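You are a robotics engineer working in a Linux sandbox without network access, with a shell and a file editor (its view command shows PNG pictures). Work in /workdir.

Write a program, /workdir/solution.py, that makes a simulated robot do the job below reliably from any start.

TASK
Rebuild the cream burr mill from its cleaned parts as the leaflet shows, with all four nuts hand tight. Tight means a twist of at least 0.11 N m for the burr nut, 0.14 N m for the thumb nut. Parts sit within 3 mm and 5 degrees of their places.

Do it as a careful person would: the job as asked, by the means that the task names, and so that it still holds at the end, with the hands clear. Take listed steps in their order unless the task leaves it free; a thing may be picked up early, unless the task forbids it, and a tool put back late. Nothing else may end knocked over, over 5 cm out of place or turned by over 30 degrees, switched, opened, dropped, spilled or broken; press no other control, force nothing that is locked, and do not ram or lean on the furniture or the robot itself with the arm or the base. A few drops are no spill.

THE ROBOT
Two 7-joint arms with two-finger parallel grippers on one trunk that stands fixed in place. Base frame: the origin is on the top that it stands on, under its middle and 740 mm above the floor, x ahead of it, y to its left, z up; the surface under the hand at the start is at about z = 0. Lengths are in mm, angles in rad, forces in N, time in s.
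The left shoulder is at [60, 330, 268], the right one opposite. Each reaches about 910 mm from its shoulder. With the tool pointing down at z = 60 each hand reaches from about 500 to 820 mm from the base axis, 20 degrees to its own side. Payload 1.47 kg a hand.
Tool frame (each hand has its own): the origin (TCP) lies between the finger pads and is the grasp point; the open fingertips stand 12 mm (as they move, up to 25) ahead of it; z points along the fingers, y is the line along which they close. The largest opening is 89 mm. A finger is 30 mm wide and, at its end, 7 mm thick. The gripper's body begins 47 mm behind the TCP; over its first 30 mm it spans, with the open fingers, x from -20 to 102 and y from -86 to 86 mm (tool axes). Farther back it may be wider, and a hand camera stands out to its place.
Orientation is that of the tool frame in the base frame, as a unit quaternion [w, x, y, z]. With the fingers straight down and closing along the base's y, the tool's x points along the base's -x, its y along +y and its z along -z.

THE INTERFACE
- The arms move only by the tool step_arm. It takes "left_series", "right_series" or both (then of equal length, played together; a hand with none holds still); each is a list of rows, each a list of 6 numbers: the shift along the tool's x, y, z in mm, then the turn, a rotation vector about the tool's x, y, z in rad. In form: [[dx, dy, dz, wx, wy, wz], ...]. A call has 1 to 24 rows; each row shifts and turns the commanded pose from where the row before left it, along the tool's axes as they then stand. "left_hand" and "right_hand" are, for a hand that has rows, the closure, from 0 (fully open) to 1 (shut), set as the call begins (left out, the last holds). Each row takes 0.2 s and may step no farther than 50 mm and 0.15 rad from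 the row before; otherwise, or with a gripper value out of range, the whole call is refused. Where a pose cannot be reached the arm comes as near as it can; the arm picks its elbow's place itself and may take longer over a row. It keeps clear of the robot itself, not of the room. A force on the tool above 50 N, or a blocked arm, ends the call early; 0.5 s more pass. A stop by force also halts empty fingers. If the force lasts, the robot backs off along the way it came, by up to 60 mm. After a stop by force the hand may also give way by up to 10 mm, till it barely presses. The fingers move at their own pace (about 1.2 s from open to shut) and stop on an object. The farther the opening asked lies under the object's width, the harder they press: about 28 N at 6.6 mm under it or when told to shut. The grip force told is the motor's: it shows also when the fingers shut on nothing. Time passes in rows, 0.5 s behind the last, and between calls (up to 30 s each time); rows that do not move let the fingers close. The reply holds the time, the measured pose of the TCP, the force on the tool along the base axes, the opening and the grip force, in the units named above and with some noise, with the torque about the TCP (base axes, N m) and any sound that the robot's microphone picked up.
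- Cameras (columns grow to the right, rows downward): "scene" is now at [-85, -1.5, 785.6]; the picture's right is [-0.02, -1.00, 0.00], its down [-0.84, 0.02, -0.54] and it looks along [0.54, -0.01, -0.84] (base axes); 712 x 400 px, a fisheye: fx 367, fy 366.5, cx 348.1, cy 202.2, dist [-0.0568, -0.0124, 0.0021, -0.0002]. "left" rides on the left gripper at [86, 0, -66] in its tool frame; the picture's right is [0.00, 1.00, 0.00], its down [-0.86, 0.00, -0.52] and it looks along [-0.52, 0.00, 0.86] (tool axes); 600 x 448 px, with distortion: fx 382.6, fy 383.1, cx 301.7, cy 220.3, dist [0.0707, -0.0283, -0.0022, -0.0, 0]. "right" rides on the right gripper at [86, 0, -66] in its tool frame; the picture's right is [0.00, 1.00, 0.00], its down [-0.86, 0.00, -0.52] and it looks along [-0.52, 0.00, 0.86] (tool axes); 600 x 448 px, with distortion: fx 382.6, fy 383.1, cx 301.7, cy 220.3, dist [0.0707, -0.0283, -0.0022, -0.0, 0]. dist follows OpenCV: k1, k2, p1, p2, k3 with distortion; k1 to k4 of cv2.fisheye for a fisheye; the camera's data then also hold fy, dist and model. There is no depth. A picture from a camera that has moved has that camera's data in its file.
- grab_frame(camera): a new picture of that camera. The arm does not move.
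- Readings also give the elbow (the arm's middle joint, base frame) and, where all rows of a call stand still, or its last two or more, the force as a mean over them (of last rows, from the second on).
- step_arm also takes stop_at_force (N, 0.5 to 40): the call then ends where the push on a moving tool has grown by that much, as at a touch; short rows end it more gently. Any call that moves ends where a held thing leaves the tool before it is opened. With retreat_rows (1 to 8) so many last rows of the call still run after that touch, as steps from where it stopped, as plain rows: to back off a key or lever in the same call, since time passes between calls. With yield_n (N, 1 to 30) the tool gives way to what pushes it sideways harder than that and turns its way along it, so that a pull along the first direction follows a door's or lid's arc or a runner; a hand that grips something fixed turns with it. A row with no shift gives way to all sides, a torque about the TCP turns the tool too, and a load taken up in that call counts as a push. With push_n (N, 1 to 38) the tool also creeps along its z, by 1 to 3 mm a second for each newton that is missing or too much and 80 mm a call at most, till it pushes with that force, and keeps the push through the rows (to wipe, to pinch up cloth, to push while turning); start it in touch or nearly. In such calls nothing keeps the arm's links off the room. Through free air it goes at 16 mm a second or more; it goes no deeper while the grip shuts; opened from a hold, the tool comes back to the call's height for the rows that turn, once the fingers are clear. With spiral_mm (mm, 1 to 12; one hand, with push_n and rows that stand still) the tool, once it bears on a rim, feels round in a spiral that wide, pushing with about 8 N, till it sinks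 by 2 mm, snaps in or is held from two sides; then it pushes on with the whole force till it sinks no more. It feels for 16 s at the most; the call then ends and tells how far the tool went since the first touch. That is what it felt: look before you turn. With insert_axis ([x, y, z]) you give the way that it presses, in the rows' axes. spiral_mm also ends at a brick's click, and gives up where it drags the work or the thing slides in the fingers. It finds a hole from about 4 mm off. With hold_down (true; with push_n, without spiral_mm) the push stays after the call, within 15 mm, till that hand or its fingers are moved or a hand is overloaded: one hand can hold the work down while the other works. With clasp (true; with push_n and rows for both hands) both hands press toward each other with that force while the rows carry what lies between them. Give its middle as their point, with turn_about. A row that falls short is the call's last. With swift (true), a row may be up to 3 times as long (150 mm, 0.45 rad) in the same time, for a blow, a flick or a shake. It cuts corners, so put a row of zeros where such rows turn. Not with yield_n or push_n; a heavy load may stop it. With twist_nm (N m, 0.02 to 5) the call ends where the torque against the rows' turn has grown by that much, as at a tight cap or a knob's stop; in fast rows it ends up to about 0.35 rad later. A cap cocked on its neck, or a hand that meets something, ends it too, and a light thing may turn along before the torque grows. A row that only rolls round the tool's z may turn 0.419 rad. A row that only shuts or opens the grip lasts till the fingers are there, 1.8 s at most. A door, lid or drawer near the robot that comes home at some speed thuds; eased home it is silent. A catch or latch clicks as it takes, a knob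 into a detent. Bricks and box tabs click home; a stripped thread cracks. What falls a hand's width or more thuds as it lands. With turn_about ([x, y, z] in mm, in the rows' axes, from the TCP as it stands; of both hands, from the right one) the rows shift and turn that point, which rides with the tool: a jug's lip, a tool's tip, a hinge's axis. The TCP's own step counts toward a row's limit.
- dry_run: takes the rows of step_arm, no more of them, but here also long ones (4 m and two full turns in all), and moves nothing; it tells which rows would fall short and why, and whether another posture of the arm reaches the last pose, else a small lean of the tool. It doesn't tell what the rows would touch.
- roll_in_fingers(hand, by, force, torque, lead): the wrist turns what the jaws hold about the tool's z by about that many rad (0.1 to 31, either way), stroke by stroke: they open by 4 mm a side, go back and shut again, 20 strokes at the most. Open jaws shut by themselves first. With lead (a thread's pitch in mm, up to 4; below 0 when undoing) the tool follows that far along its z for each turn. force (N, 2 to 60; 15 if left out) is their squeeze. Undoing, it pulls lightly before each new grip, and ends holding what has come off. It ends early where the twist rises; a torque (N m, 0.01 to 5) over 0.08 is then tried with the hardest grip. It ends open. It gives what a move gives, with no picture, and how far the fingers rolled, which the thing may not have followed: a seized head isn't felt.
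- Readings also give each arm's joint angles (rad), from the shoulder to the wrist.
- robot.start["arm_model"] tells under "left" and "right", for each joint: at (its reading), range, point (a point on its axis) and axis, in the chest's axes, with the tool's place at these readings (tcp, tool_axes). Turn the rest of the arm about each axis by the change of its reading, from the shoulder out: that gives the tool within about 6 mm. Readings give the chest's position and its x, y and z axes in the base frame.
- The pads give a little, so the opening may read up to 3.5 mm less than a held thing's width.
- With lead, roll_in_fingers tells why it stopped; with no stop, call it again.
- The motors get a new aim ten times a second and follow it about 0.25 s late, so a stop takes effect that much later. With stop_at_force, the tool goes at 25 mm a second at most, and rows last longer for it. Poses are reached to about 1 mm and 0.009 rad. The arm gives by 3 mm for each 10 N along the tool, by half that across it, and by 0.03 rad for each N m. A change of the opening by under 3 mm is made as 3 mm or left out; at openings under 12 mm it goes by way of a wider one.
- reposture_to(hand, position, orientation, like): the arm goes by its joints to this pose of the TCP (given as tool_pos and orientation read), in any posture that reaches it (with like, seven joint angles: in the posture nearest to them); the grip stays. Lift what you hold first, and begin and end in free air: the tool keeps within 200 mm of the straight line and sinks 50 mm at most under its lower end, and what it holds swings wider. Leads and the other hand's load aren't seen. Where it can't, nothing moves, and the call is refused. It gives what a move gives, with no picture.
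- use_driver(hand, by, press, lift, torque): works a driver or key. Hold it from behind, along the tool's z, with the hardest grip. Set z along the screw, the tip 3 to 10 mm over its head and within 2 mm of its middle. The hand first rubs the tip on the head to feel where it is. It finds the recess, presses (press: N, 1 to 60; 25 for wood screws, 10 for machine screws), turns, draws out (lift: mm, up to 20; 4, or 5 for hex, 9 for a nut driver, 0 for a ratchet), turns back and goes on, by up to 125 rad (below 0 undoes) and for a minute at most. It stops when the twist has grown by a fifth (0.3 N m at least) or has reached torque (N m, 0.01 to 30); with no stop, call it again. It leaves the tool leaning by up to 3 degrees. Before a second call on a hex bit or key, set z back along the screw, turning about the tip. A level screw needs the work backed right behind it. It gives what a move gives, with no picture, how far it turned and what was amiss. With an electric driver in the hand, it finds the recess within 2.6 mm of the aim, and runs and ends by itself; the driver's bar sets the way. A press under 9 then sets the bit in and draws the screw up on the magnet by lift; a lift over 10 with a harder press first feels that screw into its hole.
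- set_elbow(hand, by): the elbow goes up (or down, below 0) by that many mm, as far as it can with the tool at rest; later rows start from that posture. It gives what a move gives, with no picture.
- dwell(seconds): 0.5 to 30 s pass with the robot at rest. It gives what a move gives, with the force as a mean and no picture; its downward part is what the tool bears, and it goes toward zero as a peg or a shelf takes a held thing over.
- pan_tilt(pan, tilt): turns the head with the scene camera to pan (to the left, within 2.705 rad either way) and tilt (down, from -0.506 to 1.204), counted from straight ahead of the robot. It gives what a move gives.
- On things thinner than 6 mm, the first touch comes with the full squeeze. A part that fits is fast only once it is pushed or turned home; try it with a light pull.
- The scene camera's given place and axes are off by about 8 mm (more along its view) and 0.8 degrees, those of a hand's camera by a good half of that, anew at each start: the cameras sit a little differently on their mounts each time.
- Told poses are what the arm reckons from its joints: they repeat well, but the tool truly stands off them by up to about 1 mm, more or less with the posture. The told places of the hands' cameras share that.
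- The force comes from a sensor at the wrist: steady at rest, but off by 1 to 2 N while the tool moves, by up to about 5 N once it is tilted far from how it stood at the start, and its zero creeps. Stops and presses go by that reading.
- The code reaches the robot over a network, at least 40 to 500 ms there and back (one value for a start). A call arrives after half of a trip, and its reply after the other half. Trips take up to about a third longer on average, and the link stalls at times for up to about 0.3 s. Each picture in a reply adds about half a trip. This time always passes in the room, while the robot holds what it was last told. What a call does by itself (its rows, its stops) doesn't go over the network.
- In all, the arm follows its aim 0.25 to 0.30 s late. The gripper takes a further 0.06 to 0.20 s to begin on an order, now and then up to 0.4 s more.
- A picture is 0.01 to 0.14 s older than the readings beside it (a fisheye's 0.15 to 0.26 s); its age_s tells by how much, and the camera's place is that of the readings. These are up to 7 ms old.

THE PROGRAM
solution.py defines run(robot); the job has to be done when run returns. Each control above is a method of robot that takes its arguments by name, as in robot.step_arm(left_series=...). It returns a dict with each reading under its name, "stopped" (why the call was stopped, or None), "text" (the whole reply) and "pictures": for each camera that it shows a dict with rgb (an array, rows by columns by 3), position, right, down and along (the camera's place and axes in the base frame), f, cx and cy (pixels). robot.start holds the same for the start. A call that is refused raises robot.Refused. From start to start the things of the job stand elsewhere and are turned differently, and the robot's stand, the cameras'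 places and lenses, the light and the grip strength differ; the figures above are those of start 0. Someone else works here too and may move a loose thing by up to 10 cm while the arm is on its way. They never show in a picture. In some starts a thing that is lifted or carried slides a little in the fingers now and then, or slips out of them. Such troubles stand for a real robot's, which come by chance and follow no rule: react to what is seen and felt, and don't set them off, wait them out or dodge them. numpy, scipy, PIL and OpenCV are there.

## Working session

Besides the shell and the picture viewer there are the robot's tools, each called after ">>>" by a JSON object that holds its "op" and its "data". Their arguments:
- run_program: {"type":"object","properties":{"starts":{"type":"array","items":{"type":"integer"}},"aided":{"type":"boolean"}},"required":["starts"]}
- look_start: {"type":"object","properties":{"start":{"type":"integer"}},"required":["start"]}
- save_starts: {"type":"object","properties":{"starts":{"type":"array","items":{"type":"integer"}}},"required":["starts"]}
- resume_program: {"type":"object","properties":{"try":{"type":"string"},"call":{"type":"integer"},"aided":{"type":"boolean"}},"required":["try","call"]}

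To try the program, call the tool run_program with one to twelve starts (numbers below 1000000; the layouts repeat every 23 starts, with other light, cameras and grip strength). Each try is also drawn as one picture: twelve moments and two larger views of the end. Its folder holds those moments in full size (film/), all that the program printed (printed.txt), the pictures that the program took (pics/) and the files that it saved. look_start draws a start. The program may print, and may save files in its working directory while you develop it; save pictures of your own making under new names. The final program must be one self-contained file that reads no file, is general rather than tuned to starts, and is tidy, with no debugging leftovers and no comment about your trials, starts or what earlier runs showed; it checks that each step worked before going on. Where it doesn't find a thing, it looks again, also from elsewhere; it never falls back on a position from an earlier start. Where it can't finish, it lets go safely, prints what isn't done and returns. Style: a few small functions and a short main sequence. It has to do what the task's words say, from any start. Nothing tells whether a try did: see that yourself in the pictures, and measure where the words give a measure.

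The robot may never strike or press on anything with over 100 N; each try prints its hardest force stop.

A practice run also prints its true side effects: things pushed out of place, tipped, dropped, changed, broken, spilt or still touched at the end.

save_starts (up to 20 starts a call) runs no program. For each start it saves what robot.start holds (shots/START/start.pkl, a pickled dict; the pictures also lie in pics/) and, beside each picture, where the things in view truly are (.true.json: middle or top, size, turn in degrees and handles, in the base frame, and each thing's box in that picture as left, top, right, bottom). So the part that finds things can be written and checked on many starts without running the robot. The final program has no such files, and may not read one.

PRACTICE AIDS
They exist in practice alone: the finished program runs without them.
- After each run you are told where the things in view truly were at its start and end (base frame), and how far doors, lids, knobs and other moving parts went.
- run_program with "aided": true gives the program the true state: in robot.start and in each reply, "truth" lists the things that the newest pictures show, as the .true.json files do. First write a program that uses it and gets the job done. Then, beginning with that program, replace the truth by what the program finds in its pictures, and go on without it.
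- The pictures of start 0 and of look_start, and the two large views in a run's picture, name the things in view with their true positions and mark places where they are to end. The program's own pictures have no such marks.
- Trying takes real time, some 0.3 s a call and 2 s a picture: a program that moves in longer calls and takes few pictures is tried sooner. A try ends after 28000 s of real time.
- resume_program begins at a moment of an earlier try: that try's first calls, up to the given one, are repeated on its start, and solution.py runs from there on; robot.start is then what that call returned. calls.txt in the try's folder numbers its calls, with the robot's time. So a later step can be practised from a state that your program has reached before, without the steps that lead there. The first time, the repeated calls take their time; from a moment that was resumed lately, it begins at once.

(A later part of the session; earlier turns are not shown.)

```bash
cd /workdir; cat src/k_*.py
```

```text
# ---------------------------------------------------------------- taking parts and setting them down

IN_FINGERS = np.array([0.3, 0.3, 1.5, 0.0, 0.0, 0.02])


def close_look(bot, hand, part):
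    """A picture of a part at the fingers, with what may stand before it."""
    picture = bot.look(hand)
    picture.blind = picture.covered([picture.fingers], 5)
    near = [t for t in [bot.mill] + bot.mounted + bot.loose
            if apart(t, part) < t.kind.radius + 90 and t.place[2] + t.kind.height > part.place[2]]
    picture.screens = [t for t in near if t.kind is not part.kind or apart(t, part) > 9]
    return picture


@contextmanager
def working(bot, reach, away=None):
    """Takes the hand to where its work begins; whatever happens then, it ends by drawing straight back as far."""
    hand, (start, axes) = reach.hand, tool_pose(reach.hand, reach.posture)
    away, there = -axes[:, 2] if away is None else away, False
    try:
        bot.park(other_hand(hand), reach.thing.place)
        bot.travel(hand, reach.posture)
        there = True
        yield
    except Blocked:
        bot.shunned[hand].append(reach.posture)
        raise
    finally:
        for _ in range(3 * there):
            here = bot.pose(hand)[0]
            if (start - here) @ away < 3 or not bot.slide(hand, here + (start - here) @ away * away, stop_at_force=10):
                break
            let_go(bot, hand)


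def let_go(bot, hand):
    bot.grip(hand, min(bot.gap(hand) + 8, 89))
    bot.grips[hand] = None


def squeeze(bot, hand, width, spare=0.0):
    bot.grip(hand, width - 9)
    if not -2.5 < bot.gap(hand) - width < 2.5 + spare:
        bot.grip(hand, max(width, bot.gap(hand)) + 8)
        bot.grips[hand] = None
        raise Trouble("it is not between the fingers")


def check_held(bot, hand):
    if not bot.grips[hand] or bot.now[f"{hand}_gripper_force"] < 5:
        bot.grips[hand] = None
        raise Trouble("it has slipped out of the fingers")


def verified(picture, seen, part):
    """What was seen in the part's stead, in that one of its like turns which is nearest to the part's."""
    if support(picture, seen)[0] < 0.12 or colour_match(picture, seen) < 0.002:
        raise Trouble("it is not where it was")
    period = 2 * PI / seen.kind.alike
    return seen.turned(np.round(wrap(part.yaw - seen.yaw) / period) * period)


def spotted(bot, hand, part, reach):
    """The part where the hand's camera shows it, within reach pixels of where it was thought to be."""
    picture = close_look(bot, hand, part)
    if support(picture, part)[1] < 0.3:
        return part
    yaws = (-0.2, 0.0, 0.2) if part.kind.fallen and part.kind.alike < 24 else None
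    return verified(picture, best_stance(picture, part, around(picture.project(part.middle), reach), yaws), part)


def examined(bot, hand, part):
    """How the part lies, from pictures on three sides: the camera circles it as the tool rolls."""
    back, on = free_sweep(bot, hand, [])
    pictures = []
    for angle in (back, on - back, -on):
        roll(bot, hand, angle)
        pictures.append(close_look(bot, hand, part))
    seen = likeliest(pictures, part)
    return verified(max(pictures, key=lambda p: support(p, seen)[0]), seen, part)


def take(bot, part, reach):
    """Picks a part up from the table."""
    hand, seen, hold = reach.hand, reach.thing, reach.hold
    bot.last_seen = part.place
    bot.grip(hand, opening(hold.gap(part.kind)))
    with working(bot, reach):
        bot.loose.remove(part)
        if part.kind.proper in bot.upset:
            seen = examined(bot, hand, seen)
        for back in (max(part.kind.height - (hold.tips or part.kind.tips), 10) + 8, 0.0):
            seen = spotted(bot, hand, seen, 10 if seen.kind.fallen else 25)
            if seen.kind is not part.kind or apart(seen, part) > 12 or abs(wrap(seen.yaw - reach.thing.yaw)) > 0.3:
                bot.loose.append(seen)
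                raise Misjudged("it stands otherwise than it seemed")
            position, axes = tool_for(seen, hold.grip(part.kind))
            bot.settle(hand, position - (back + 3) * axes[:, 2], axes)
        bot.slide(hand, position, axes, step=1.5, stop_at_force=4)
        seen = spotted(bot, hand, seen, 6)
        squeeze(bot, hand, hold.gap(part.kind), hold.spare)
        position, axes = bot.pose(hand)
        seen = replace(seen, place=seen.place + (position - seen.place) @ axes[:, 1] * axes[:, 1])
        with suppress(Trouble):
            seen = spotted(bot, hand, seen, 8)
        bot.holds(hand, seen)
    check_held(bot, hand)


def as_shown(picture, part):
    """The held part, moved where the picture clearly shows it so: slid in the fingers, or tipped between them."""
    pin, pads = picture.fingers.axes[:, 1] @ part.axes, UP * (part.kind.tips + part.kind.height) / 2
    play = IN_FINGERS + 0.03 * np.r_[0, 0, 0, np.abs(pin)]
    slid = [fitted(part.moved((0, 0, -drop, 0, 0, 0)), [picture], IN_FINGERS, (2.5, 1.5)) for drop in np.arange(-4.5, 10, 1.5)]
    tipped = [fitted(part.moved(np.r_[np.cross(pads, pin), pin] * angle), [picture], play, (2.5, 1.5, 1.5))
              for angle in np.r_[-6:0, 1:7] * 0.05 if part.kind.radius > 20]
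    best = max(slid + tipped, key=lambda t: support(picture, t)[0] - 0.04 * (t in tipped))
    unmoved = support(picture, fitted(part, [picture], 0.2 * IN_FINGERS, (1.5, 1.5)))[0]
    return best if support(picture, best)[0] > max(0.22, 1.35 * unmoved + 0.03) else part


def check_grip(bot, hand):
    """Makes sure that the part is still in the fingers and measures how it sits there; gives the picture."""
    check_held(bot, hand)
    picture = close_look(bot, hand, bot.held(hand))
    bot.holds(hand, as_shown(picture, bot.held(hand)))
    return picture


def lower(bot, hand, height, force=4):
    """Lowers the held part gently till it bears on something or its foot is at this height; gives its foot's height."""
    bot.slide(hand, bot.pose(hand)[0] + (height - bot.held(hand).place[2]) * UP, step=1.5, stop_at_force=force)
    return bot.held(hand).place[2]


def bring(bot, hand, thing):
    """Moves the held part through free air till it stands as this thing does."""
    bot.settle(hand, *tool_for(thing, bot.grips[hand]))


def raised(thing, height):
    return replace(thing, place=np.r_[thing.place[:2], height])


def set_down(bot, reach):
    hand = reach.hand
    with working(bot, reach):
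        check_held(bot, hand)
        bring(bot, hand, raised(reach.thing, 14.0))
        if lower(bot, hand, -7.0) > 10:
            raise Blocked("the spot on the table is not free")
        bot.loose.append(raised(reach.thing, 0.0))
        let_go(bot, hand)


def put_aside(bot, hand):
    """Sets what the hand holds down at a free spot."""
    check_held(bot, hand)
    for spot in free_spots(bot, bot.held(hand))[:60]:
        there = Thing(bot.grips[hand].kind, spot)
        leave = reach_table(bot, hand, None, there, 14.0, turns=np.arange(12) * PI / 6)
        if leave.cost < 2.5:
            return set_down(bot, leave)
    raise Trouble("there is no free spot for it")


def move_aside(bot, part):
    reach = best_of(table_reaches(bot, part, leaning_holds(part.kind)))
    take(bot, part, reach)
    put_aside(bot, reach.hand)


def stand_up(bot, part):
    """Takes a fallen part with the hand leaning one way, and sets it down leaning the other.

    That is a little short of a quarter turn, and the part tips over the rest: from its side onto its foot.
    """
    hold = Hold(PI / 2, -4.5, 0.3, spare=10 * (part.kind.proper is CHUTE))
    reaches = table_reaches(bot, part, [hold])
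    if not reaches:
        pick, put = required(relay(bot, table_reaches(bot, part, leaning_holds(part.kind)), hold))
        take(bot, part, pick)
        return set_down(bot, put)
    hand, itself = reaches[0].hand, part.kind.fallen
    take(bot, part, reaches[0])
    held, axes = bot.grips[hand], downward(0.0, -0.95).T
    foot, up = held.at(itself.place), axes[:, 2]
    lowest = min((held.at(prism.corners) @ up).min() for prism in part.kind.prisms)
    bot.grips[hand] = Thing(itself.kind, foot + (lowest - foot @ up) * up, axes)
    put_aside(bot, hand)


# ---------------------------------------------------------------- putting parts on the mill

NEAR_SEAT = np.array([3.0, 3.0, 3.0, 0.0, 0.0, 0.03])
DIP_IN = np.array([  # a wide part's way into a close fit: shifts along and across its lean, height over the rim, lean
    (-2, 0, 5, 1), (-2, 0, 3, 1), (-2, 0, 1.5, 1), (-2, 0, 0.5, 1), (-2, 0, -0.3, 1),  # its low edge dips in
    (-1, 0, -0.3, 1), (0, 0.7, -0.3, 1), (0.8, -0.7, -0.3, 1), (1.3, 0, -0.3, 1), (1.3, 0, -0.5, 1),  # and meets the wall
    (1.3, 1, -1, 1), (1.3, 1, -1.3, 1), (1.3, -1, -1.7, 1), (1.3, -1, -2.1, 1), (1.3, 0.9, -2.5, 1), (1.2, 0.9, -3, 1),
    (1, -0.7, -3.5, 0.85), (0.6, 0, -4, 0.7), (0.2, 0, -4.5, 0.4), (0, 0, -5, 0.15), (0, 0, -5, 0)]) * (1, 1, 1, 0.07)


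def screened(pictures, things):
    """Copies of the pictures that are blind where these things show."""
    copies = [copy(picture) for picture in pictures]
    for picture in copies:
        picture.blind = picture.blind | picture.covered(things, 8)
    return copies


def measure_mill(bot, pictures, near):
    """Measures where the mill stands, most exactly at a point in its own frame."""
    bare = screened(pictures, bot.mounted)
    mill = fitted(bot.mill, bare, NEAR_SEAT, (12, 8, 5, 3, 2, 1.5) if len(pictures) == 1 else (4, 2.5, 1.5))
    if support(bare[-1], mill)[0] < 0.1:
        raise Trouble("the mill is not where it was")
    sight = mill.at(near) - bare[-1].camera()[0]  # along which a picture tells least
    bot.mill = replace(mill, place=mill.place - sight * mill.place[2] / min(sight[2], -50))
    bot.mill.place[2] = 0


def locate(bot, step, pictures):
    """The step's seat as the pictures show it."""
    measure_mill(bot, pictures, step.seat)
    seat = step.seated(bot.mill)
    if step.guide:
        guide = next(done.seated(bot.mill) for done in bot.done if done.kind is step.guide)
        clear = screened(pictures, [thing for thing in bot.mounted if thing.kind in (BURR_NUT, THUMB_NUT)])
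        seen = best_shift(clear[0], guide, around(clear[0].project(guide.middle), 6))[1]
        seen = fitted(seen, clear, np.array([2, 2, 0.7, *[0.02 * (step.guide is TUBE)] * 2, 0.02]))
        seat.place += seen.at(step.guide.height * UP) - guide.at(step.guide.height * UP)
    return seat


def shift_mill(bot, goal):
    """Takes the bare mill by its ring and moves it just over the table."""
    reach = best_of(table_reaches(bot, bot.mill, MILL_HOLDS))
    hand, ring = reach.hand, MILL.tips * UP
    bot.grip(hand, opening(MILL.width))
    with working(bot, reach):
        for back in (45.0, 0.0):
            measure_mill(bot, [bot.look(hand)], ring)
            position, axes = tool_for(bot.mill, reach.hold.grip(MILL))
            bot.settle(hand, position + back * UP, axes)
        squeeze(bot, hand, MILL.width)
        there = position + goal.place - bot.mill.place
        bot.follow(hand, [(point, axes) for point in np.r_[np.linspace(position, there, 14) + 3 * UP, [there + UP, there]]])
        bot.mill = raised(replace(bot.mill, place=bot.mill.place + bot.pose(hand)[0] - position), 0.0)
        bot.grip(hand, opening(MILL.width))
    measure_mill(bot, [bot.look(hand)], ring)


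def aim(bot, hand, step, twist):
    """Brings the held part close over its seat, looking twice on the way; gives the seat."""
    pictures = []
    for above in (14.0, 4.0):
        pictures += screened([check_grip(bot, hand)], [bot.held(hand)])
        seat = locate(bot, step, pictures).moved((0, -3.0 * (step.kind is CHUTE), 0, 0, 0, twist))
        if bot.held(hand).place[2] > step.entry + 30:
            bring(bot, hand, raised(seat, bot.held(hand).place[2]))
        bring(bot, hand, raised(seat, step.entry + above))
    return seat


def lay_against_face(bot, hand):
    """Brings the held part's back to just off the mill's front."""
    inward = bot.mill.axes[:, 1]
    if not bot.slide(hand, bot.pose(hand)[0] + 10 * inward, step=0.5, stop_at_force=3):
        raise Trouble("the mill's front was not felt")
    bot.slide(hand, bot.pose(hand)[0] - 0.7 * inward)


def dip_in(bot, hand, step, seat):
    """Starts a wide part in its close fit leaning, low edge first: set down flat it would catch on the rim and tip."""
    guide = next(done for done in bot.done if done.kind is step.guide)
    rim = seat.place + (guide.seat[2] + guide.kind.height - step.seat[2]) * UP
    low = unit(bot.pose(hand)[1][:, 0] * (1, 1, 0)) * (1 if bot.grips[hand].axes[0, 2] < 0 else -1)
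    across, toward_wall = np.cross(UP, low), -low if step.kind.radius > guide.kind.radius else low
    poses = [tool_for(Thing(step.kind, rim + x * toward_wall + y * across + z * UP,
                            Rotation.from_rotvec(lean * across).as_matrix() @ seat.axes), bot.grips[hand])
             for x, y, z, lean in DIP_IN]
    bot.settle(hand, *poses[0])
    bot.follow(hand, poses[1:], stop_at_force=14)
    check_grip(bot, hand)
    part = bot.held(hand)
    if part.place[2] + 25 * np.sin(part.tilt) > rim[2] - 1.2:
        raise Trouble("it has caught on the rim")


def sink(bot, hand, step):
    """Lowers the part till it rests; where it bears on a rim or binds, the hand feels round for the way in."""
    halfway = (step.entry + step.rest) / 2
    down, foot = min(step.rest + 3.5, halfway), lower(bot, hand, step.rest - 5)
    for spiral in () if step.guide else (3, 5):
        if foot < down:
            break
        before, entered = foot, foot < step.entry - 6
        bot.call("step_arm", **{f"{hand}_series": [[0.0] * 6] * 6}, push_n=8, spiral_mm=3 if entered else spiral,
                 insert_axis=(-UP @ bot.pose(hand)[1]).tolist())
        foot = lower(bot, hand, step.rest - 5)
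        if entered and foot > before - 2:
            break
    check_held(bot, hand)
    if foot > down:
        check_grip(bot, hand)
    if bot.held(hand).place[2] > halfway:
        raise Trouble("it does not go in")


def insert(bot, reach, step):
    """Lowers the held part into its seat, and gives that; if it does not go in, lifts it and aims anew."""
    hand, twist, bot.at_seat = reach.hand, reach.thing.yaw - bot.mill.yaw, True
    for tries_left in (2, 1, 0):
        seat = aim(bot, hand, step, twist)
        try:
            if step.kind is CHUTE:
                lay_against_face(bot, hand)
            if step.guide:
                dip_in(bot, hand, step, seat)
            if step.press:
                lower(bot, hand, step.rest - 5, 8)
            else:
                sink(bot, hand, step)
            return seat
        except Trouble:
            if not tries_left or not bot.grips[hand] or bot.slide(
                    hand, bot.pose(hand)[0] + (step.entry + 20 - bot.held(hand).place[2]) * UP, step=5, stop_at_force=12):
                raise


def as_seated(picture, part, highest=9.0):
    """The part where the picture shows it on the mill: it may sit high, or lean."""
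    tries = [fitted(part.moved((0, 0, rise, *lean, 0)), [picture], np.array([1, 1, 2, 0.04, 0.04, 0.03]))
             for rise in np.arange(0, highest + 1, 3) for lean in np.r_[[(0, 0)], 0.05 * CIRCLE[::6, :2]]]
    return max(tries, key=lambda t: support(picture, t)[0])


def take_again(bot, reach, step):
    """Takes hold of a part that has been left on the mill, lowers it if it sits high, and gives its seat."""
    hand = reach.hand
    bot.grip(hand, step.kind.width + 10)
    seat = locate(bot, step, [bot.look(hand)]).turned(reach.thing.yaw - bot.mill.yaw)
    part = raised(seat, as_seated(close_look(bot, hand, seat), seat, step.entry - step.seat[2]).place[2])
    position, axes = tool_for(part, reach.hold.grip(step.kind))
    bot.settle(hand, np.r_[position[:2], bot.pose(hand)[0][2]], axes)
    bot.settle(hand, position, axes)
    squeeze(bot, hand, step.kind.width)
    bot.holds(hand, part)
    bot.at_seat = True
    if not step.press and part.place[2] > step.rest + 1.5:
        sink(bot, hand, step)
    return seat


def press_home(bot, hand, step, seat):
    """Presses a push fit with the fingertips, harder each time, till the camera shows it home."""
    (gap, height), axes = step.press, bot.pose(hand)[1]
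    upright, to_tool = downward(np.arctan2(-axes[0, 1], axes[1, 1])), fingertip(gap) * UP
    home = np.r_[seat.place[:2], step.seat[2] + height] + to_tool
    for tried, force in enumerate((24, 32, 38, None)):
        for _ in range(2):  # the first call may end where the part leaves the fingers
            bot.slide(hand, np.r_[bot.pose(hand)[0][:2], home[2] + 18], upright, step=5)
        bot.grip(hand, gap)
        seen = as_seated(close_look(bot, hand, seat), seat)
        if tried and seen.place[2] < step.seat[2] + 2 and seen.tilt < 0.05:
            return
        if not force:
            raise Trouble("it does not go home")
        top = seen.at(height * UP) + to_tool
        bot.settle(hand, top + 5 * UP, upright)
        way = np.r_[np.linspace(top + 4 * UP, home - 5 * UP, 16), home - np.outer(np.arange(6, 14), UP)]
        bot.follow(hand, [(point, upright) for point in way], stop_at_force=force)
        if bot.gap(hand) > gap + 4:
            let_go(bot, hand)


def check_seat(bot, hand, part):
    """Makes sure that the camera does not show the part clearly higher than its seat, or askew."""
    picture = close_look(bot, hand, part)
    seen, right = as_seated(picture, part), fitted(part, [picture], np.array([1, 1, 0.5, 0.01, 0.01, 0.02]))
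    if ((seen.middle[2] > part.middle[2] + 3 or seen.tilt > 0.1)
            and support(picture, seen)[0] > max(0.25, 1.4 * support(picture, right)[0] + 0.05)):
        raise Trouble("it does not sit right")
    return seen, right


def fit(bot, reach, step):
    """Puts the held part in its seat; with an empty hand, finishes that for a part that was left there."""
    hand = reach.hand
    with working(bot, reach, UP):
        seat = (insert if bot.grips[hand] else take_again)(bot, reach, step)
        try:
            if step.twist:
                screw_down(bot, hand, step)
        finally:
            let_go(bot, hand)
        if step.press:
            press_home(bot, hand, step, seat)
    check_seat(bot, hand, replace(step.seated(bot.mill), axes=seat.axes))
    bot.done.append(step)
    bot.at_seat = False


# ---------------------------------------------------------------- nuts

def free_sweep(bot, hand, touching):
    """How far the tool may roll back and on from where it stands, for strokes as long as there is room for."""
    rolls = np.arange(-24, 25) * 0.1
    q = bot.joints(hand) + np.outer(rolls * MIRROR[hand][1], np.eye(7)[6])
    clear = bot.space(hand, bot.gap(hand) + 8, touching).clearance(q, hand_low=True)
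    free = (joint_room(q) > 0.04) & (np.abs(q[:, 6]) < 2.9) & (clear > min(clear[24] - 4, 12))
    back, on = -0.1 * np.argmin(np.r_[free[23::-1], 0]), 0.1 * np.argmin(np.r_[free[25:], 0])
    return max(back, min(on - 2.4, -1.2)), min(on, max(back + 2.4, 1.2))


def roll(bot, hand, angle, pace=0.4, first=(), **options):
    """Rolls the tool about its z, clockwise from above; gives how far it went, and whether it was stopped."""
    count, before = min(int(abs(angle) / pace) + 1, 22), bot.pose(hand)[1]
    rows = [*first] + [[0, 0, 0, 0, 0, angle / count]] * count
    stopped = bot.call("step_arm", **{f"{hand}_series": rows}, **options)["stopped"]
    return wrap(Rotation.from_matrix(before.T @ bot.pose(hand)[1]).as_rotvec()[2] - angle / 2) + angle / 2, stopped


def screw_down(bot, hand, step):
    """Turns a nut on, stroke by stroke, till two strokes in a row meet more than the twist that it needs."""
    kind, (back, on) = step.kind, free_sweep(bot, hand, [bot.mill] + bot.mounted)
    lowest = bot.pose(hand)[0][2] - bot.held(hand).place[2] + step.seat[2]
    to_go = 2 * PI * step.thread / step.lead
    angle, firm, idle = 0.0, 0, 0.0
    while to_go > -8 * PI:
        went, snug = (0.0, True) if firm else roll(bot, hand, on - angle, twist_nm=0.12)
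        if snug:
            more, tight = roll(bot, hand, np.clip(on - angle - went, 0.05, 0.8), pace=0.04, twist_nm=step.twist + 0.06)
            tight = tight or abs(bot.now[f"{hand}_ft_torque"][2] - idle) > step.twist + 0.02
            went, firm = went + more, firm + 1 if tight else 0
            if firm == 2:
                return
        to_go -= max(went, 0.5)
        down = np.clip(bot.pose(hand)[0][2] - lowest, 0, went * step.lead / (2 * PI))
        roll(bot, hand, back - angle - went, first=([0.0] * 6, [0, 0, down, 0, 0, 0]),
             **{f"{hand}_hand": 1 - (kind.width + 8) / 89})
        angle, idle = back, bot.now[f"{hand}_ft_torque"][2]
        squeeze(bot, hand, kind.width)
    raise Trouble("it does not come tight")
```

```bash
cd /workdir; cat src/l_*.py src/i_*.py src/h_*.py
```

```text
# ---------------------------------------------------------------- the job

def calibrate(bot, hand, pictures):
    """Measures how a hand's camera sits, taking more pictures with it as long as its fingers don't show well."""
    cells = table_cells(bot.room)
    cells = cells[np.linalg.norm((cells - SHOULDER[hand])[:, :2], axis=1) < 500]
    for _ in range(4):
        own = [picture for picture in pictures if picture.hand == hand]
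        if len(own) >= 4:
            with suppress(Trouble):
                bot.mount[hand][:] = mount_from_fingers(own)
                return
        pictures += photograph(bot, cells, hands=[hand])


def missing(bot):
    """The parts that are still to be put on and that are not known to be anywhere."""
    at_hand = Counter(thing.kind.proper for thing in bot.loose + list(filter(None, bot.grips.values())))
    return Counter(step.kind for step in STEPS if step not in bot.done) - at_hand


def look_for_parts(bot, pictures):
    for thing in bot.things:
        hide(pictures, thing)
    bot.loose += find_parts(pictures, bot.room, missing(bot), bot.things, bot.upset)


def survey(bot, pictures):
    """Finds the mill and all parts anew from these pictures, and takes more from elsewhere while any is missing."""
    if not pictures:
        raise Trouble("no hand gets a view of the table")
    bot.leaflet = bot.leaflet or find_large(LEAFLET, pictures, bot.room)
    hide(pictures, bot.leaflet)
    bot.mill = find_large(MILL, pictures, bot.room, bot.mill)
    bot.call("pan_tilt", pan=float(np.arctan2(bot.mill.place[1], bot.mill.place[0] + 85)), tilt=0.9)
    cells = table_cells(bot.room)
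    for height, anew in ((400.0, False), (360.0, True), (320.0, False), (None, None)):
        bot.loose = []
        look_for_parts(bot, pictures)
        bot.room.unknown = 45.0
        if not missing(bot) or not height:
            return
        pictures += photograph(bot, cells if anew else left_out(cells, pictures), height)


def recover(bot, kind, thorough):
    """Empties the hands and looks for what is missing: round where it was, then if need be all over the table."""
    places = [bot.last_seen] + [bot.pose(hand)[0] * (1, 1, 0) for hand in HANDS if bot.pose(hand)[0][2] < 400]
    for hand in HANDS:
        with suppress(Trouble):
            check_held(bot, hand)
            bot.at_seat = False
            put_aside(bot, hand)
    cells = table_cells(bot.room)
    if kind in missing(bot) and not bot.at_seat and bot.last_seen is not None:
        look_for_parts(bot, photograph(bot, cells[cdist(cells, places).min(1) < 140], 360.0))
    if thorough or not bot.at_seat and not any(part.kind.proper is kind for part in bot.loose):
        survey(bot, photograph(bot, cells))


def make_room(bot):
    """Shifts the mill a little if it stands so close to an arm's base that no hand gets at some of its seats."""
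    goal = roomier_place(bot) if crowding(bot.mill) > 15 else bot.mill
    for _ in range(10):
        if apart(bot.mill, goal) < 8:
            return
        part = next((part for part in bot.loose if distance_from(goal, [part]) < 20), None)
        with attempt(bot, (part or bot.mill).kind.proper, thorough=False):
            move_aside(bot, part) if part else shift_mill(bot, goal)


@contextmanager
def attempt(bot, kind, thorough):
    """If the work with this kind of part fails, makes things ready for another try."""
    try:
        yield
    except Trouble as trouble:
        print(f"{kind.name}: {trouble}; trying again")
        bot.upset.add(kind)
        with suppress(Trouble):
            recover(bot, kind, thorough)


def carry_out(bot, step):
    """Takes a part of the step's kind to its seat, by way of a spot on the table if need be."""
    for hand in HANDS:
        if bot.grips[hand]:
            put_aside(bot, hand)
    if bot.at_seat:
        bot.at_seat = False
        return fit(bot, best_of(seat_reaches(bot, step)), step)
    for _ in range(8):
        part = min((p for p in bot.loose if p.kind.proper is step.kind), key=lambda p: apart(p, bot.mill), default=None)
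        if not part:
            raise Trouble("it is not to be seen")
        with suppress(Misjudged):
            if part.kind.fallen:
                stand_up(bot, part)
                continue
            pick, put = plan(bot, part, step)
            take(bot, part, pick)
            if put.thing.place[2] > 0:
                return fit(bot, put, step)
            set_down(bot, put)
    raise Trouble("no hand gets it to its seat")


def assemble(bot):
    for step in STEPS[len(bot.done):]:
        bot.shunned = {hand: [] for hand in HANDS}
        for tries in range(1, 10):
            with attempt(bot, step.kind, thorough=tries % 4 == 0):
                carry_out(bot, step)
                break
        else:
            return


def run(robot):
    bot = Bot(robot)
    try:
        bot.room = Room(look_round(bot))
        pictures = photograph(bot, table_cells(bot.room))
        for hand in HANDS:
            calibrate(bot, hand, pictures)
        survey(bot, pictures)
        make_room(bot)
        assemble(bot)
    except Trouble as trouble:
        print(trouble)
    for hand in HANDS:
        with suppress(Trouble):
            put_aside(bot, hand)
        with suppress(Trouble):
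            bot.park(hand)
    left = [step.kind.name for step in STEPS if step not in bot.done]
    print("Not done: " + ", ".join(left) if left else "The mill is rebuilt.")
# ---------------------------------------------------------------- finding things

def bareness(pictures, grid, room):
    """For grid points: 1 where the table shows, down to -1 where it never does, 0 where nothing is known."""
    seen, bare = np.zeros((2, *grid.shape[:2]))
    for picture in pictures:
        uv = picture.project(grid)
        shown = picture.shows(uv) & (room.inside_edge(grid) > 10)
        if shown.sum() > 500:
            tints = picture.sample(uv, tint(picture.soft))
            seen += shown
            bare += shown * (tints[..., 0] > table_tint(tints[shown])[0] - 0.13)
    return np.minimum(4 * bare / np.maximum(seen, 1) - 1, 1) * (seen > 0)


def find_large(kind, pictures, room, former=None, step=5.0):
    """Finds the mill or the leaflet by the patch of table that it covers, then by its edges."""
    grid = level_grid(room.middle, 800, step)
    bare, foot = bareness(pictures, grid, room), kind.prisms[0].corners
    middle, half = (foot.max(0) + foot.min(0)) / 2 * (1, 1, 0), np.ptp(foot, axis=0)[:2] / 2
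    guesses = []
    for yaw in np.arange(60) * PI / 60:
        outside = (np.abs(level_grid((0, 0), step * int(kind.radius / step + 20), step) @ turn(2, yaw))[..., :2] - half).max(-1)
        fit = cv2.filter2D(bare, -1, np.clip(outside / 5, -1, 1) * (outside < 20), borderType=cv2.BORDER_CONSTANT)
        guesses.append((fit.max(), yaw, grid[np.unravel_index(fit.argmax(), fit.shape)]))
    _, yaw, place = max(guesses, key=lambda guess: guess[0])
    ways = [Thing(kind, place - turn(2, a) @ (middle + (x * half[0], 0, 0)), turn(2, a))
            for a in (yaw, yaw + PI) for x in (0, -0.15, 0.15)]
    if kind is LEAFLET:  # its stand is alike from both sides, but its print faces the work
        ways = [way for way in ways if (room.middle - way.place) @ way.axes[:, 1] < 60]
    pictures = sorted(pictures, key=lambda p: -support(p, ways[0])[1])[:4]
    ways = [fitted(way, pictures, ON_TABLE, reaches=(12, 8, 6, 4, 2.5)) for way in ways + [former] if way]
    return max(ways, key=lambda way: sum(np.prod(support(p, fitted(way, [p], ON_TABLE, reaches=(6, 3)))) for p in pictures))


def hide(pictures, thing):
    for picture in pictures:
        picture.blind |= picture.covered([thing], 8)


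def blobs(picture, room):
    """A mask for each patch of sharp edges on the table, with its gaps filled."""
    blind = picture.blind | picture.mapped(lambda uv: room.inside_edge(picture.onto_level(uv, 0.0)) < 20)
    sharp, clear = picture.sharp() & ~blind, ~grown(blind, 6)
    outlines = cv2.findContours(grown(sharp, 3).astype(np.uint8), cv2.RETR_EXTERNAL, cv2.CHAIN_APPROX_SIMPLE)[0]
    masks = (cv2.fillConvexPoly(np.zeros(sharp.shape, np.uint8), cv2.convexHull(o), 1) > 0 for o in outlines if len(o) > 10)
    return [mask for mask in masks if (mask & sharp & clear).sum() > 30]


def explained(picture, thing, region):
    """The share of the sharp edges in a region that are the thing's own."""
    own = np.zeros(region.shape, bool)
    uv = picture.project(thing.at(thing.edges(picture.camera()[0], 0.4)[0]))
    x, y = np.round(uv[picture.shows(uv)]).astype(int).T
    own[y, x] = True
    region = region & ~picture.blind
    edges = np.linalg.norm(picture.ridges[region], axis=-1) ** 3
    return edges[grown(own, 2)[region]].sum() / (edges.sum() + 5)


def colour_match(picture, thing):
    """How well (0 to 1) the colour where the thing shows is that of its kind."""
    away = np.where(picture.blind, np.inf, distance_to(picture.covered([thing])))
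    own, round_it = picture.soft[away == 0], picture.soft[(away > 8) & (away < 20)]
    if min(len(own), len(round_it)) < 10:
        return 0.0
    own, round_it, usual = own.mean(0), np.median(round_it, 0), np.array(thing.kind.colour)
    colour = np.r_[tint(own) - tint(round_it), np.log((own.mean() + 8) / (round_it.mean() + 8))]
    spread = ((0.08, 0.05, 0.45) + np.abs(usual) * (0.35, 0.25, 0)) * (1.8 if thing.kind.fallen else 1)
    return np.exp(-0.5 * (((colour - usual) / spread) ** 2).sum())


def best_stance(picture, thing, centres, yaws=None):
    """The thing standing, in any turn or in one of these, at that one of the pixels where the picture bears it out best."""
    yaws = np.arange(24 // thing.kind.alike) * PI / 12 if yaws is None else yaws
    tries = [t for _, t in sorted((best_shift(picture, thing.turned(yaw), centres) for yaw in yaws), key=lambda t: -t[0])[:3]]
    if len(tries) > 1 and np.linalg.norm(thing.place - picture.camera()[0]) < 250:
        tries = [max((best_shift(picture, t.turned(yaw), around(picture.project(t.middle), 4))
                      for yaw in np.linspace(-0.18, 0.18, 13)), key=lambda t: t[0])[1] for t in tries]
    return max((fitted(t, [picture], ON_TABLE, reaches=(2.5, 1.5)) for t in tries), key=lambda t: support(picture, t)[0])


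def likeliest(pictures, part):
    """Of all the ways in which the part may rest near its place, the one that the pictures agree on best."""
    tries = [fitted(best_stance(p, Thing(kind, part.place), around(p.project(part.middle), 45, 1.5)), pictures, ON_TABLE)
             for p in pictures for kind in stances(part.kind.proper)]
    tries += [fitted(thing.turned(PI), pictures, ON_TABLE) for thing in tries if thing.kind.alike == 1]
    clearest = max(tries, key=lambda thing: sum(support(p, thing)[0] for p in pictures))
    regions = [p.covered([clearest], 6) for p in pictures]

    def score(thing):
        views = [fitted(thing, [p], 0.06 * ON_TABLE, (5, 3, 1.5)) for p in pictures]
        return sum(support(p, view)[0] * explained(p, view, region) for p, view, region in zip(pictures, views, regions))

    return max(tries, key=score)


def matched(picture, kind, blob):
    """The kind standing where it best fits a blob, and how well (0 to 1) it does."""
    pixels = np.argwhere(blob)[:, ::-1]
    thing = Thing(kind, picture.onto_level(pixels.mean(0), kind.height / 2) * (1, 1, 0))
    size = picture.covered([thing]).sum() / len(pixels)
    if not 0.04 < size < 2.5 or size > 0.4 and colour_match(picture, thing) < 0.002:
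        return 0.0, thing
    centres = pixels[(pixels.sum(1) % 2 == 0) & (distance_to(~blob)[blob] > min(0.3 * np.sqrt(size * len(pixels)), 12) - 3)]
    thing = best_stance(picture, thing, np.vstack([centres[::len(centres) // 2000 + 1], pixels.mean(0)]))
    edges, shown = support(picture, thing)
    return edges * min(shown / 0.8, 1) * explained(picture, thing, blob) * colour_match(picture, thing), thing


def in_view(picture, thing):
    return picture.shows(picture.project(thing.at(np.vstack([p.corners for p in thing.kind.prisms])))).mean()


def overlap(a, b):
    return apart(a, b) < 0.6 * (a.kind.radius + b.kind.radius)


def find_parts(pictures, room, wanted, known, upset):
    """The best matches for the wanted kinds (a Counter) that do not stand where a known thing does."""
    kinds = [stance for kind in wanted for stance in (stances(kind) if kind in upset else [kind])]
    sightings = [matched(p, kind, blob) for p in pictures for blob in blobs(p, room) for kind in kinds]
    sightings, rated = [s for s in sightings if s[0] > 0.06], []
    for _, thing in sightings:
        same = [(score, t) for score, t in sightings if t.kind is thing.kind and apart(t, thing) < 10]
        chances = max(len(same), sum(in_view(p, thing) > 0.8 for p in pictures))
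        scores, things = zip(*same)
        place = np.average([t.place for t in things], 0, np.square(scores))
        rated.append((sum(scores) / (chances + 0.3), replace(things[np.argmax(scores)], place=place)))
    sites = []
    for score, thing in sorted(rated, key=lambda r: -r[0]):
        if not any(overlap(thing, t) for t in known):
            site = next((site for site in sites if overlap(thing, site["first"])), None)
            if site is None:
                sites.append(site := {"first": thing})
            site.setdefault(thing.kind.proper, (score, thing))
    slots = list(wanted.elements())
    scores = np.array([[site.get(kind, (0,))[0] for kind in slots] for site in sites]).reshape(len(sites), len(slots))
    return [sites[i][slots[j]][1] for i, j in zip(*linear_sum_assignment(-scores)) if scores[i, j] > 0.11]


# ---------------------------------------------------------------- looking over the table

def look_round(bot):
    pictures = []
    for pan in (-2.4, -1.2, 0.0, 1.2, 2.4):
        bot.call("pan_tilt", pan=pan, tilt=0.98)
        bot.call("dwell", seconds=0.5)
        pictures.append(bot.look("scene"))
    return pictures


def shown_from(bot, hand, q, cells, robot):
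    """The points of the table that a hand's camera would show in this posture, with a part's width round them."""
    position, axes = tool_pose(hand, q)
    eye = position + axes @ EYE
    x, y, z = ((cells - eye) @ axes @ turn(1, -EYE_TILT)).T
    shown = (np.abs(y) < 0.66 * z) & (x < 0.48 * z) & (x > -0.28 * z) & (z < 520)
    if not shown.any():
        return shown
    points = (cells[shown][:, None] + 25 * CIRCLE[::9]).reshape(-1, 3)
    hidden = meets(eye, unit(points - eye), np.vstack([robot, bot.balls(hand, 6, q)]))
    for thing in filter(None, (bot.leaflet, bot.mill)):
        hidden |= thing.hides(points, eye)
    shown[shown] = ~hidden.reshape(-1, 4).any(1)
    return shown


def viewpoints(bot, hand, height, askew, pitch, spacing):
    """Free postures with the hand's camera at this height, and turned by askew from the way to the arm's base."""
    eyes = level_grid(SHOULDER[hand] + bot.rng.uniform(-40, 40, 3), 700, spacing, height).reshape(-1, 3)
    eyes = eyes[bot.room.inside_edge(eyes) > 40]
    axes = downward(np.arctan2(*(SHOULDER[hand] - eyes).T[1::-1]) + askew, pitch)
    q = postures(hand, eyes - apply(axes, EYE), axes)[:, ::len(SWINGS)]
    q = q[np.arange(len(q)), np.nan_to_num(np.abs(q[..., [2, 4]]).sum(-1), nan=9).argmin(1)]
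    q = q[ordinary(q) & (np.abs(q[:, 0]) < 2.2)]
    return q[bot.space(hand, work=FAR).clearance(q) > 35] if len(q) else q


def views_from_above(bot, cells, height, hands):
    """Few hand-camera postures that together show these points: straight down, and aslant for what that leaves out."""
    robot = {hand: np.vstack([FIXED, bot.balls(other_hand(hand), posture=bot.rest(other_hand(hand), FAR))]) for hand in hands}
    views, enough = [], max(0.005 * len(cells), 1)
    for bearings in ([(0.0, -EYE_TILT, 80)], [(askew, 0.0, 55) for askew in (-2.6, -1.6, -0.8, 0.8, 1.6, 2.6)]):
        options = [(hand, q, shown_from(bot, hand, q, cells, robot[hand]))
                   for hand in hands for bearing in bearings for q in viewpoints(bot, hand, height, *bearing)]
        unseen = np.ones(len(cells), bool)
        while options:
            hand, q, shown = max(options, key=lambda o: (o[2] & unseen).sum())
            if (shown & unseen).sum() < enough:
                break
            views.append((hand, q))
            unseen &= ~shown
        cells = cells[unseen]
    return sorted(views, key=lambda v: (v[0], v[1][0]))


def photograph(bot, cells, height=430.0, hands=HANDS):
    """Pictures from above that together show these points; a view that the arm does not get to is left out."""
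    pictures = []
    for hand, q in views_from_above(bot, cells, height, [hand for hand in hands if not bot.grips[hand]]):
        with suppress(Trouble):
            bot.park(other_hand(hand))
            bot.grip(hand, 89)
            bot.travel(hand, q)
            pictures.append(bot.look(hand))
    return pictures


def left_out(cells, pictures):
    """The points that none of the pictures shows with a part's width round them."""
    return cells[~np.any([p.shows(p.project(cells[:, None] + 28 * CIRCLE[::6])).all(1) for p in pictures], 0)]


def table_cells(room, step=30):
    """Points of the table within the arms' reach."""
    cells = level_grid(room.middle, 800, step).reshape(-1, 3)
    near = np.min([np.linalg.norm((cells - s)[:, :2], axis=1) for s in SHOULDER.values()], 0)
    return cells[(room.inside_edge(cells) > 10) & (near < 760) & (near > 60) & (cells[:, 0] > -220)]
```

```bash
cd /workdir; cat q30.py; echo ------; cat q33.py; echo -----; cat q32.py; echo ----; cat vw.py; echo ----; cat ed.py; echo ---; cat res.py; cat show.sh lg.sh
```

```text
from vw import *
for run,n,h in (('042_start22',536,'left'),('042_start9',782,'right')):
    b,p=at(LD(run),n);print(run,b.mill.place,b.pose(h)[0],b.joints(other_hand(h)))
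    q0=b.joints(h);pos,ax=b.pose(h);Q=postures(h,pos-UP*12,ax)[0];q0=Q[np.nanargmin(joint_distance(Q,q0))]
    rolls=np.arange(-24,25,2)*.1;q=q0+np.outer(rolls*MIRROR[h][1],np.eye(7)[6])
    sp=b.space(h,30,[b.mill]+b.mounted);print(' with load',sp.clearance(q,True).round().astype(int))
    b.grips[h]=None;sp=b.space(h,30,[b.mill]+b.mounted);print(' no load  ',sp.clearance(q,True).round().astype(int));print(' berth    ',sp.berth_clearance(q).round().astype(int))
    links,points,radius=sp.shape;balls=place_balls(h,q,links,points);print(' other    ',(ball_distance(balls,sp.other_arm)-5-radius).min(1).round().astype(int))
    print(' q7',q[:,6])
------
from vw import *
P=LD('042_start8')
def parts(b,h,q,gap,touch):
    sp=b.space(h,gap,touch);links,points,radius=sp.shape;balls=place_balls(h,q[None],links,points);l,pts,r=berth(gap);B=place_balls(h,q[None],l,pts)
    k=links>=2;d=block_distance(balls[0,k],sp.blocks)-radius[k];i=d.argmin()
    return dict(all=sp.clearance(q[None],True)[0].round(1),blocks=(d[i].round(1),links[k][i],((points[k][i]-TCP)@TOOL_AXES).round()),self=sp.self_clearance(balls)[0].round(1),berth=(block_distance(B,BASES)-r)[0].round(),wr=(block_distance(balls[0,np.isin(links,(5,6))],BASES)-radius[np.isin(links,(5,6))]).min().round(1))
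for n,q in ((369,[-0.51,-0.48,0.04,2.9,0.08,1.25,0.01]),(514,[-0.46,-0.43,0.03,3.02,0.07,1.09,0.01])):
    b,p=at(P,n);sp=[t for t in b.loose if t.kind is SPACER and t.place[0]<200];print(n,parts(b,'left',np.array(q),31,sp),tool_pose('left',np.array(q))[0])
-----
from vw import *
P=LD('042_start3');out=[]
for ns,pl in (((745,747,749),(286.6,441.3,0)),((753,755,757),(286.6,441.3,0)),((1209,1211,1213),(354,-75,0))):
    part=Thing(TUBE,np.array(pl,float));R=[r for r in P if r['n'] in ns];pics=[close_look(botat(r)[0],r['cam'],part) for r in R]
    for k in stances(TUBE)[::2]:
        x=max((fitted(best_stance(p,Thing(k,part.place),around(p.project(part.middle),45,1.5)),pics,ON_TABLE) for p in pics),key=lambda x:sum(support(p,x)[0] for p in pics))
        Y=[fitted(x,[p],0.06*ON_TABLE,(5,3,1.5)) for p in pics]
        print(ns[0],kname(k),x.place,['%.2f %.2f'%(support(p,y)[0],explained(p,y,p.covered([x],6))) for p,y in zip(pics,Y)])
        im=overlay(pics[1],[Y[1]],1);u=pics[1].project(x.middle).astype(int);out.append(cv2.resize(cv2.getRectSubPix(im,(240,240),tuple(map(float,u))),(300,300)))
cv2.imwrite('v/a.png',np.hstack(out[:4]))
----
from bench import *
def tr(r,kind,near=None):
    c=[x for x in r['now'].get('truth') or [] if x['name']==TN.get(kind.name,kind.name)]
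    if near is None: c=sorted(c,key=lambda x:-(x['tilt']>3))
    else: c=sorted(c,key=lambda x:np.linalg.norm((np.array(x['centre'])-near)[:2]))
    return c[0] if c else None
_L={}
def LD(run):
    if run not in _L: _L.clear();_L[run]=load(run)
    return _L[run]
def shots(run,a,b,kind,size=200,most=6,rad=None):
    out=[]
    for r in LD(run):
        if a<=r['n']<=b and r['cam'] in HANDS:
            t=tr(r,kind);bb,p=botat(r)
            if t and p.shows(p.project(np.array(t['centre'],float))) and len(out)<most:
                out.append(label(crop(p,[Thing(kind,np.array(t['centre'])-UP*kind.height/2)],size,dots=False,rad=rad),f"{run[9:]}:{r['n']} t{t['tilt']} z{t['centre'][2]:.0f}"))
    return out
----
def sub(f,a,b):
    f=f if '/' in f or f.endswith('.py') else [x for x in __import__('glob').glob('/workdir/src/'+f+'_*.py')][0]
    s=open(f).read();assert s.count(a)==1,(f,a,s.count(a));open(f,'w').write(s.replace(a,b))
def redef(f,name,new,indent=''):
    import re,glob
    f=f if f.endswith('.py') else glob.glob('/workdir/src/'+f+'_*.py')[0]
    s=open(f).read();m=re.search(r'^'+indent+r'def '+name+r'\(.*?\n(?=\n*(?:'+(indent+'[^ \n]|' if indent else '')+r'[^ \n]|\Z))',s,re.S|re.M);assert m,name
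    open(f,'w').write(s[:m.start()]+new.strip('\n')+'\n'+s[m.end():] if new else s[:m.start()]+s[m.end():].lstrip('\n'))
---
# usage: res.py runs/NNN_startS CALL [exp.py]  -> builds solution that resumes from the state saved at that call (step start or a picture)
import sys,pickle,subprocess
S=pickle.load(open(sys.argv[1]+'/states.pkl','rb'));n=int(sys.argv[2])
s=S[n] if n in S else [r for r in pickle.load(open(sys.argv[1]+'/pics.pkl','rb')) if r['n']<=n][-1]['state']
s=dict(s,n=n);open('/tmp/data.py','w').write(f'RESUME={s!r}\n')
subprocess.run(['./build.sh','dev.py','/tmp/data.py']+sys.argv[3:])
#!/bin/bash
# show.sh RUN step nlines [grep -v pattern]
echo == $1 step $2; awk -v S="STEP $2 " 'index($0,S){c++} /STEP/&&!index($0,S)&&c{exit} c' runs/$1/ev.txt | grep -v "${4:-spot\|took}" | cut -c1-${W:-120} | head -$3
#!/bin/bash
# lg.sh RUN from to
awk -v a=$2 -v b=$3 '$1>=a && $1<=b' runs/$1/log.txt | grep -v grab_frame | sed "s/q \[[^]]*\]//; s/step_arm//; s/_series'//; s/'//g; s/the force on the tool changed by as much as was asked.*/touch/; s/stop_at_force/sf/" | cut -c1-${W:-200}
```

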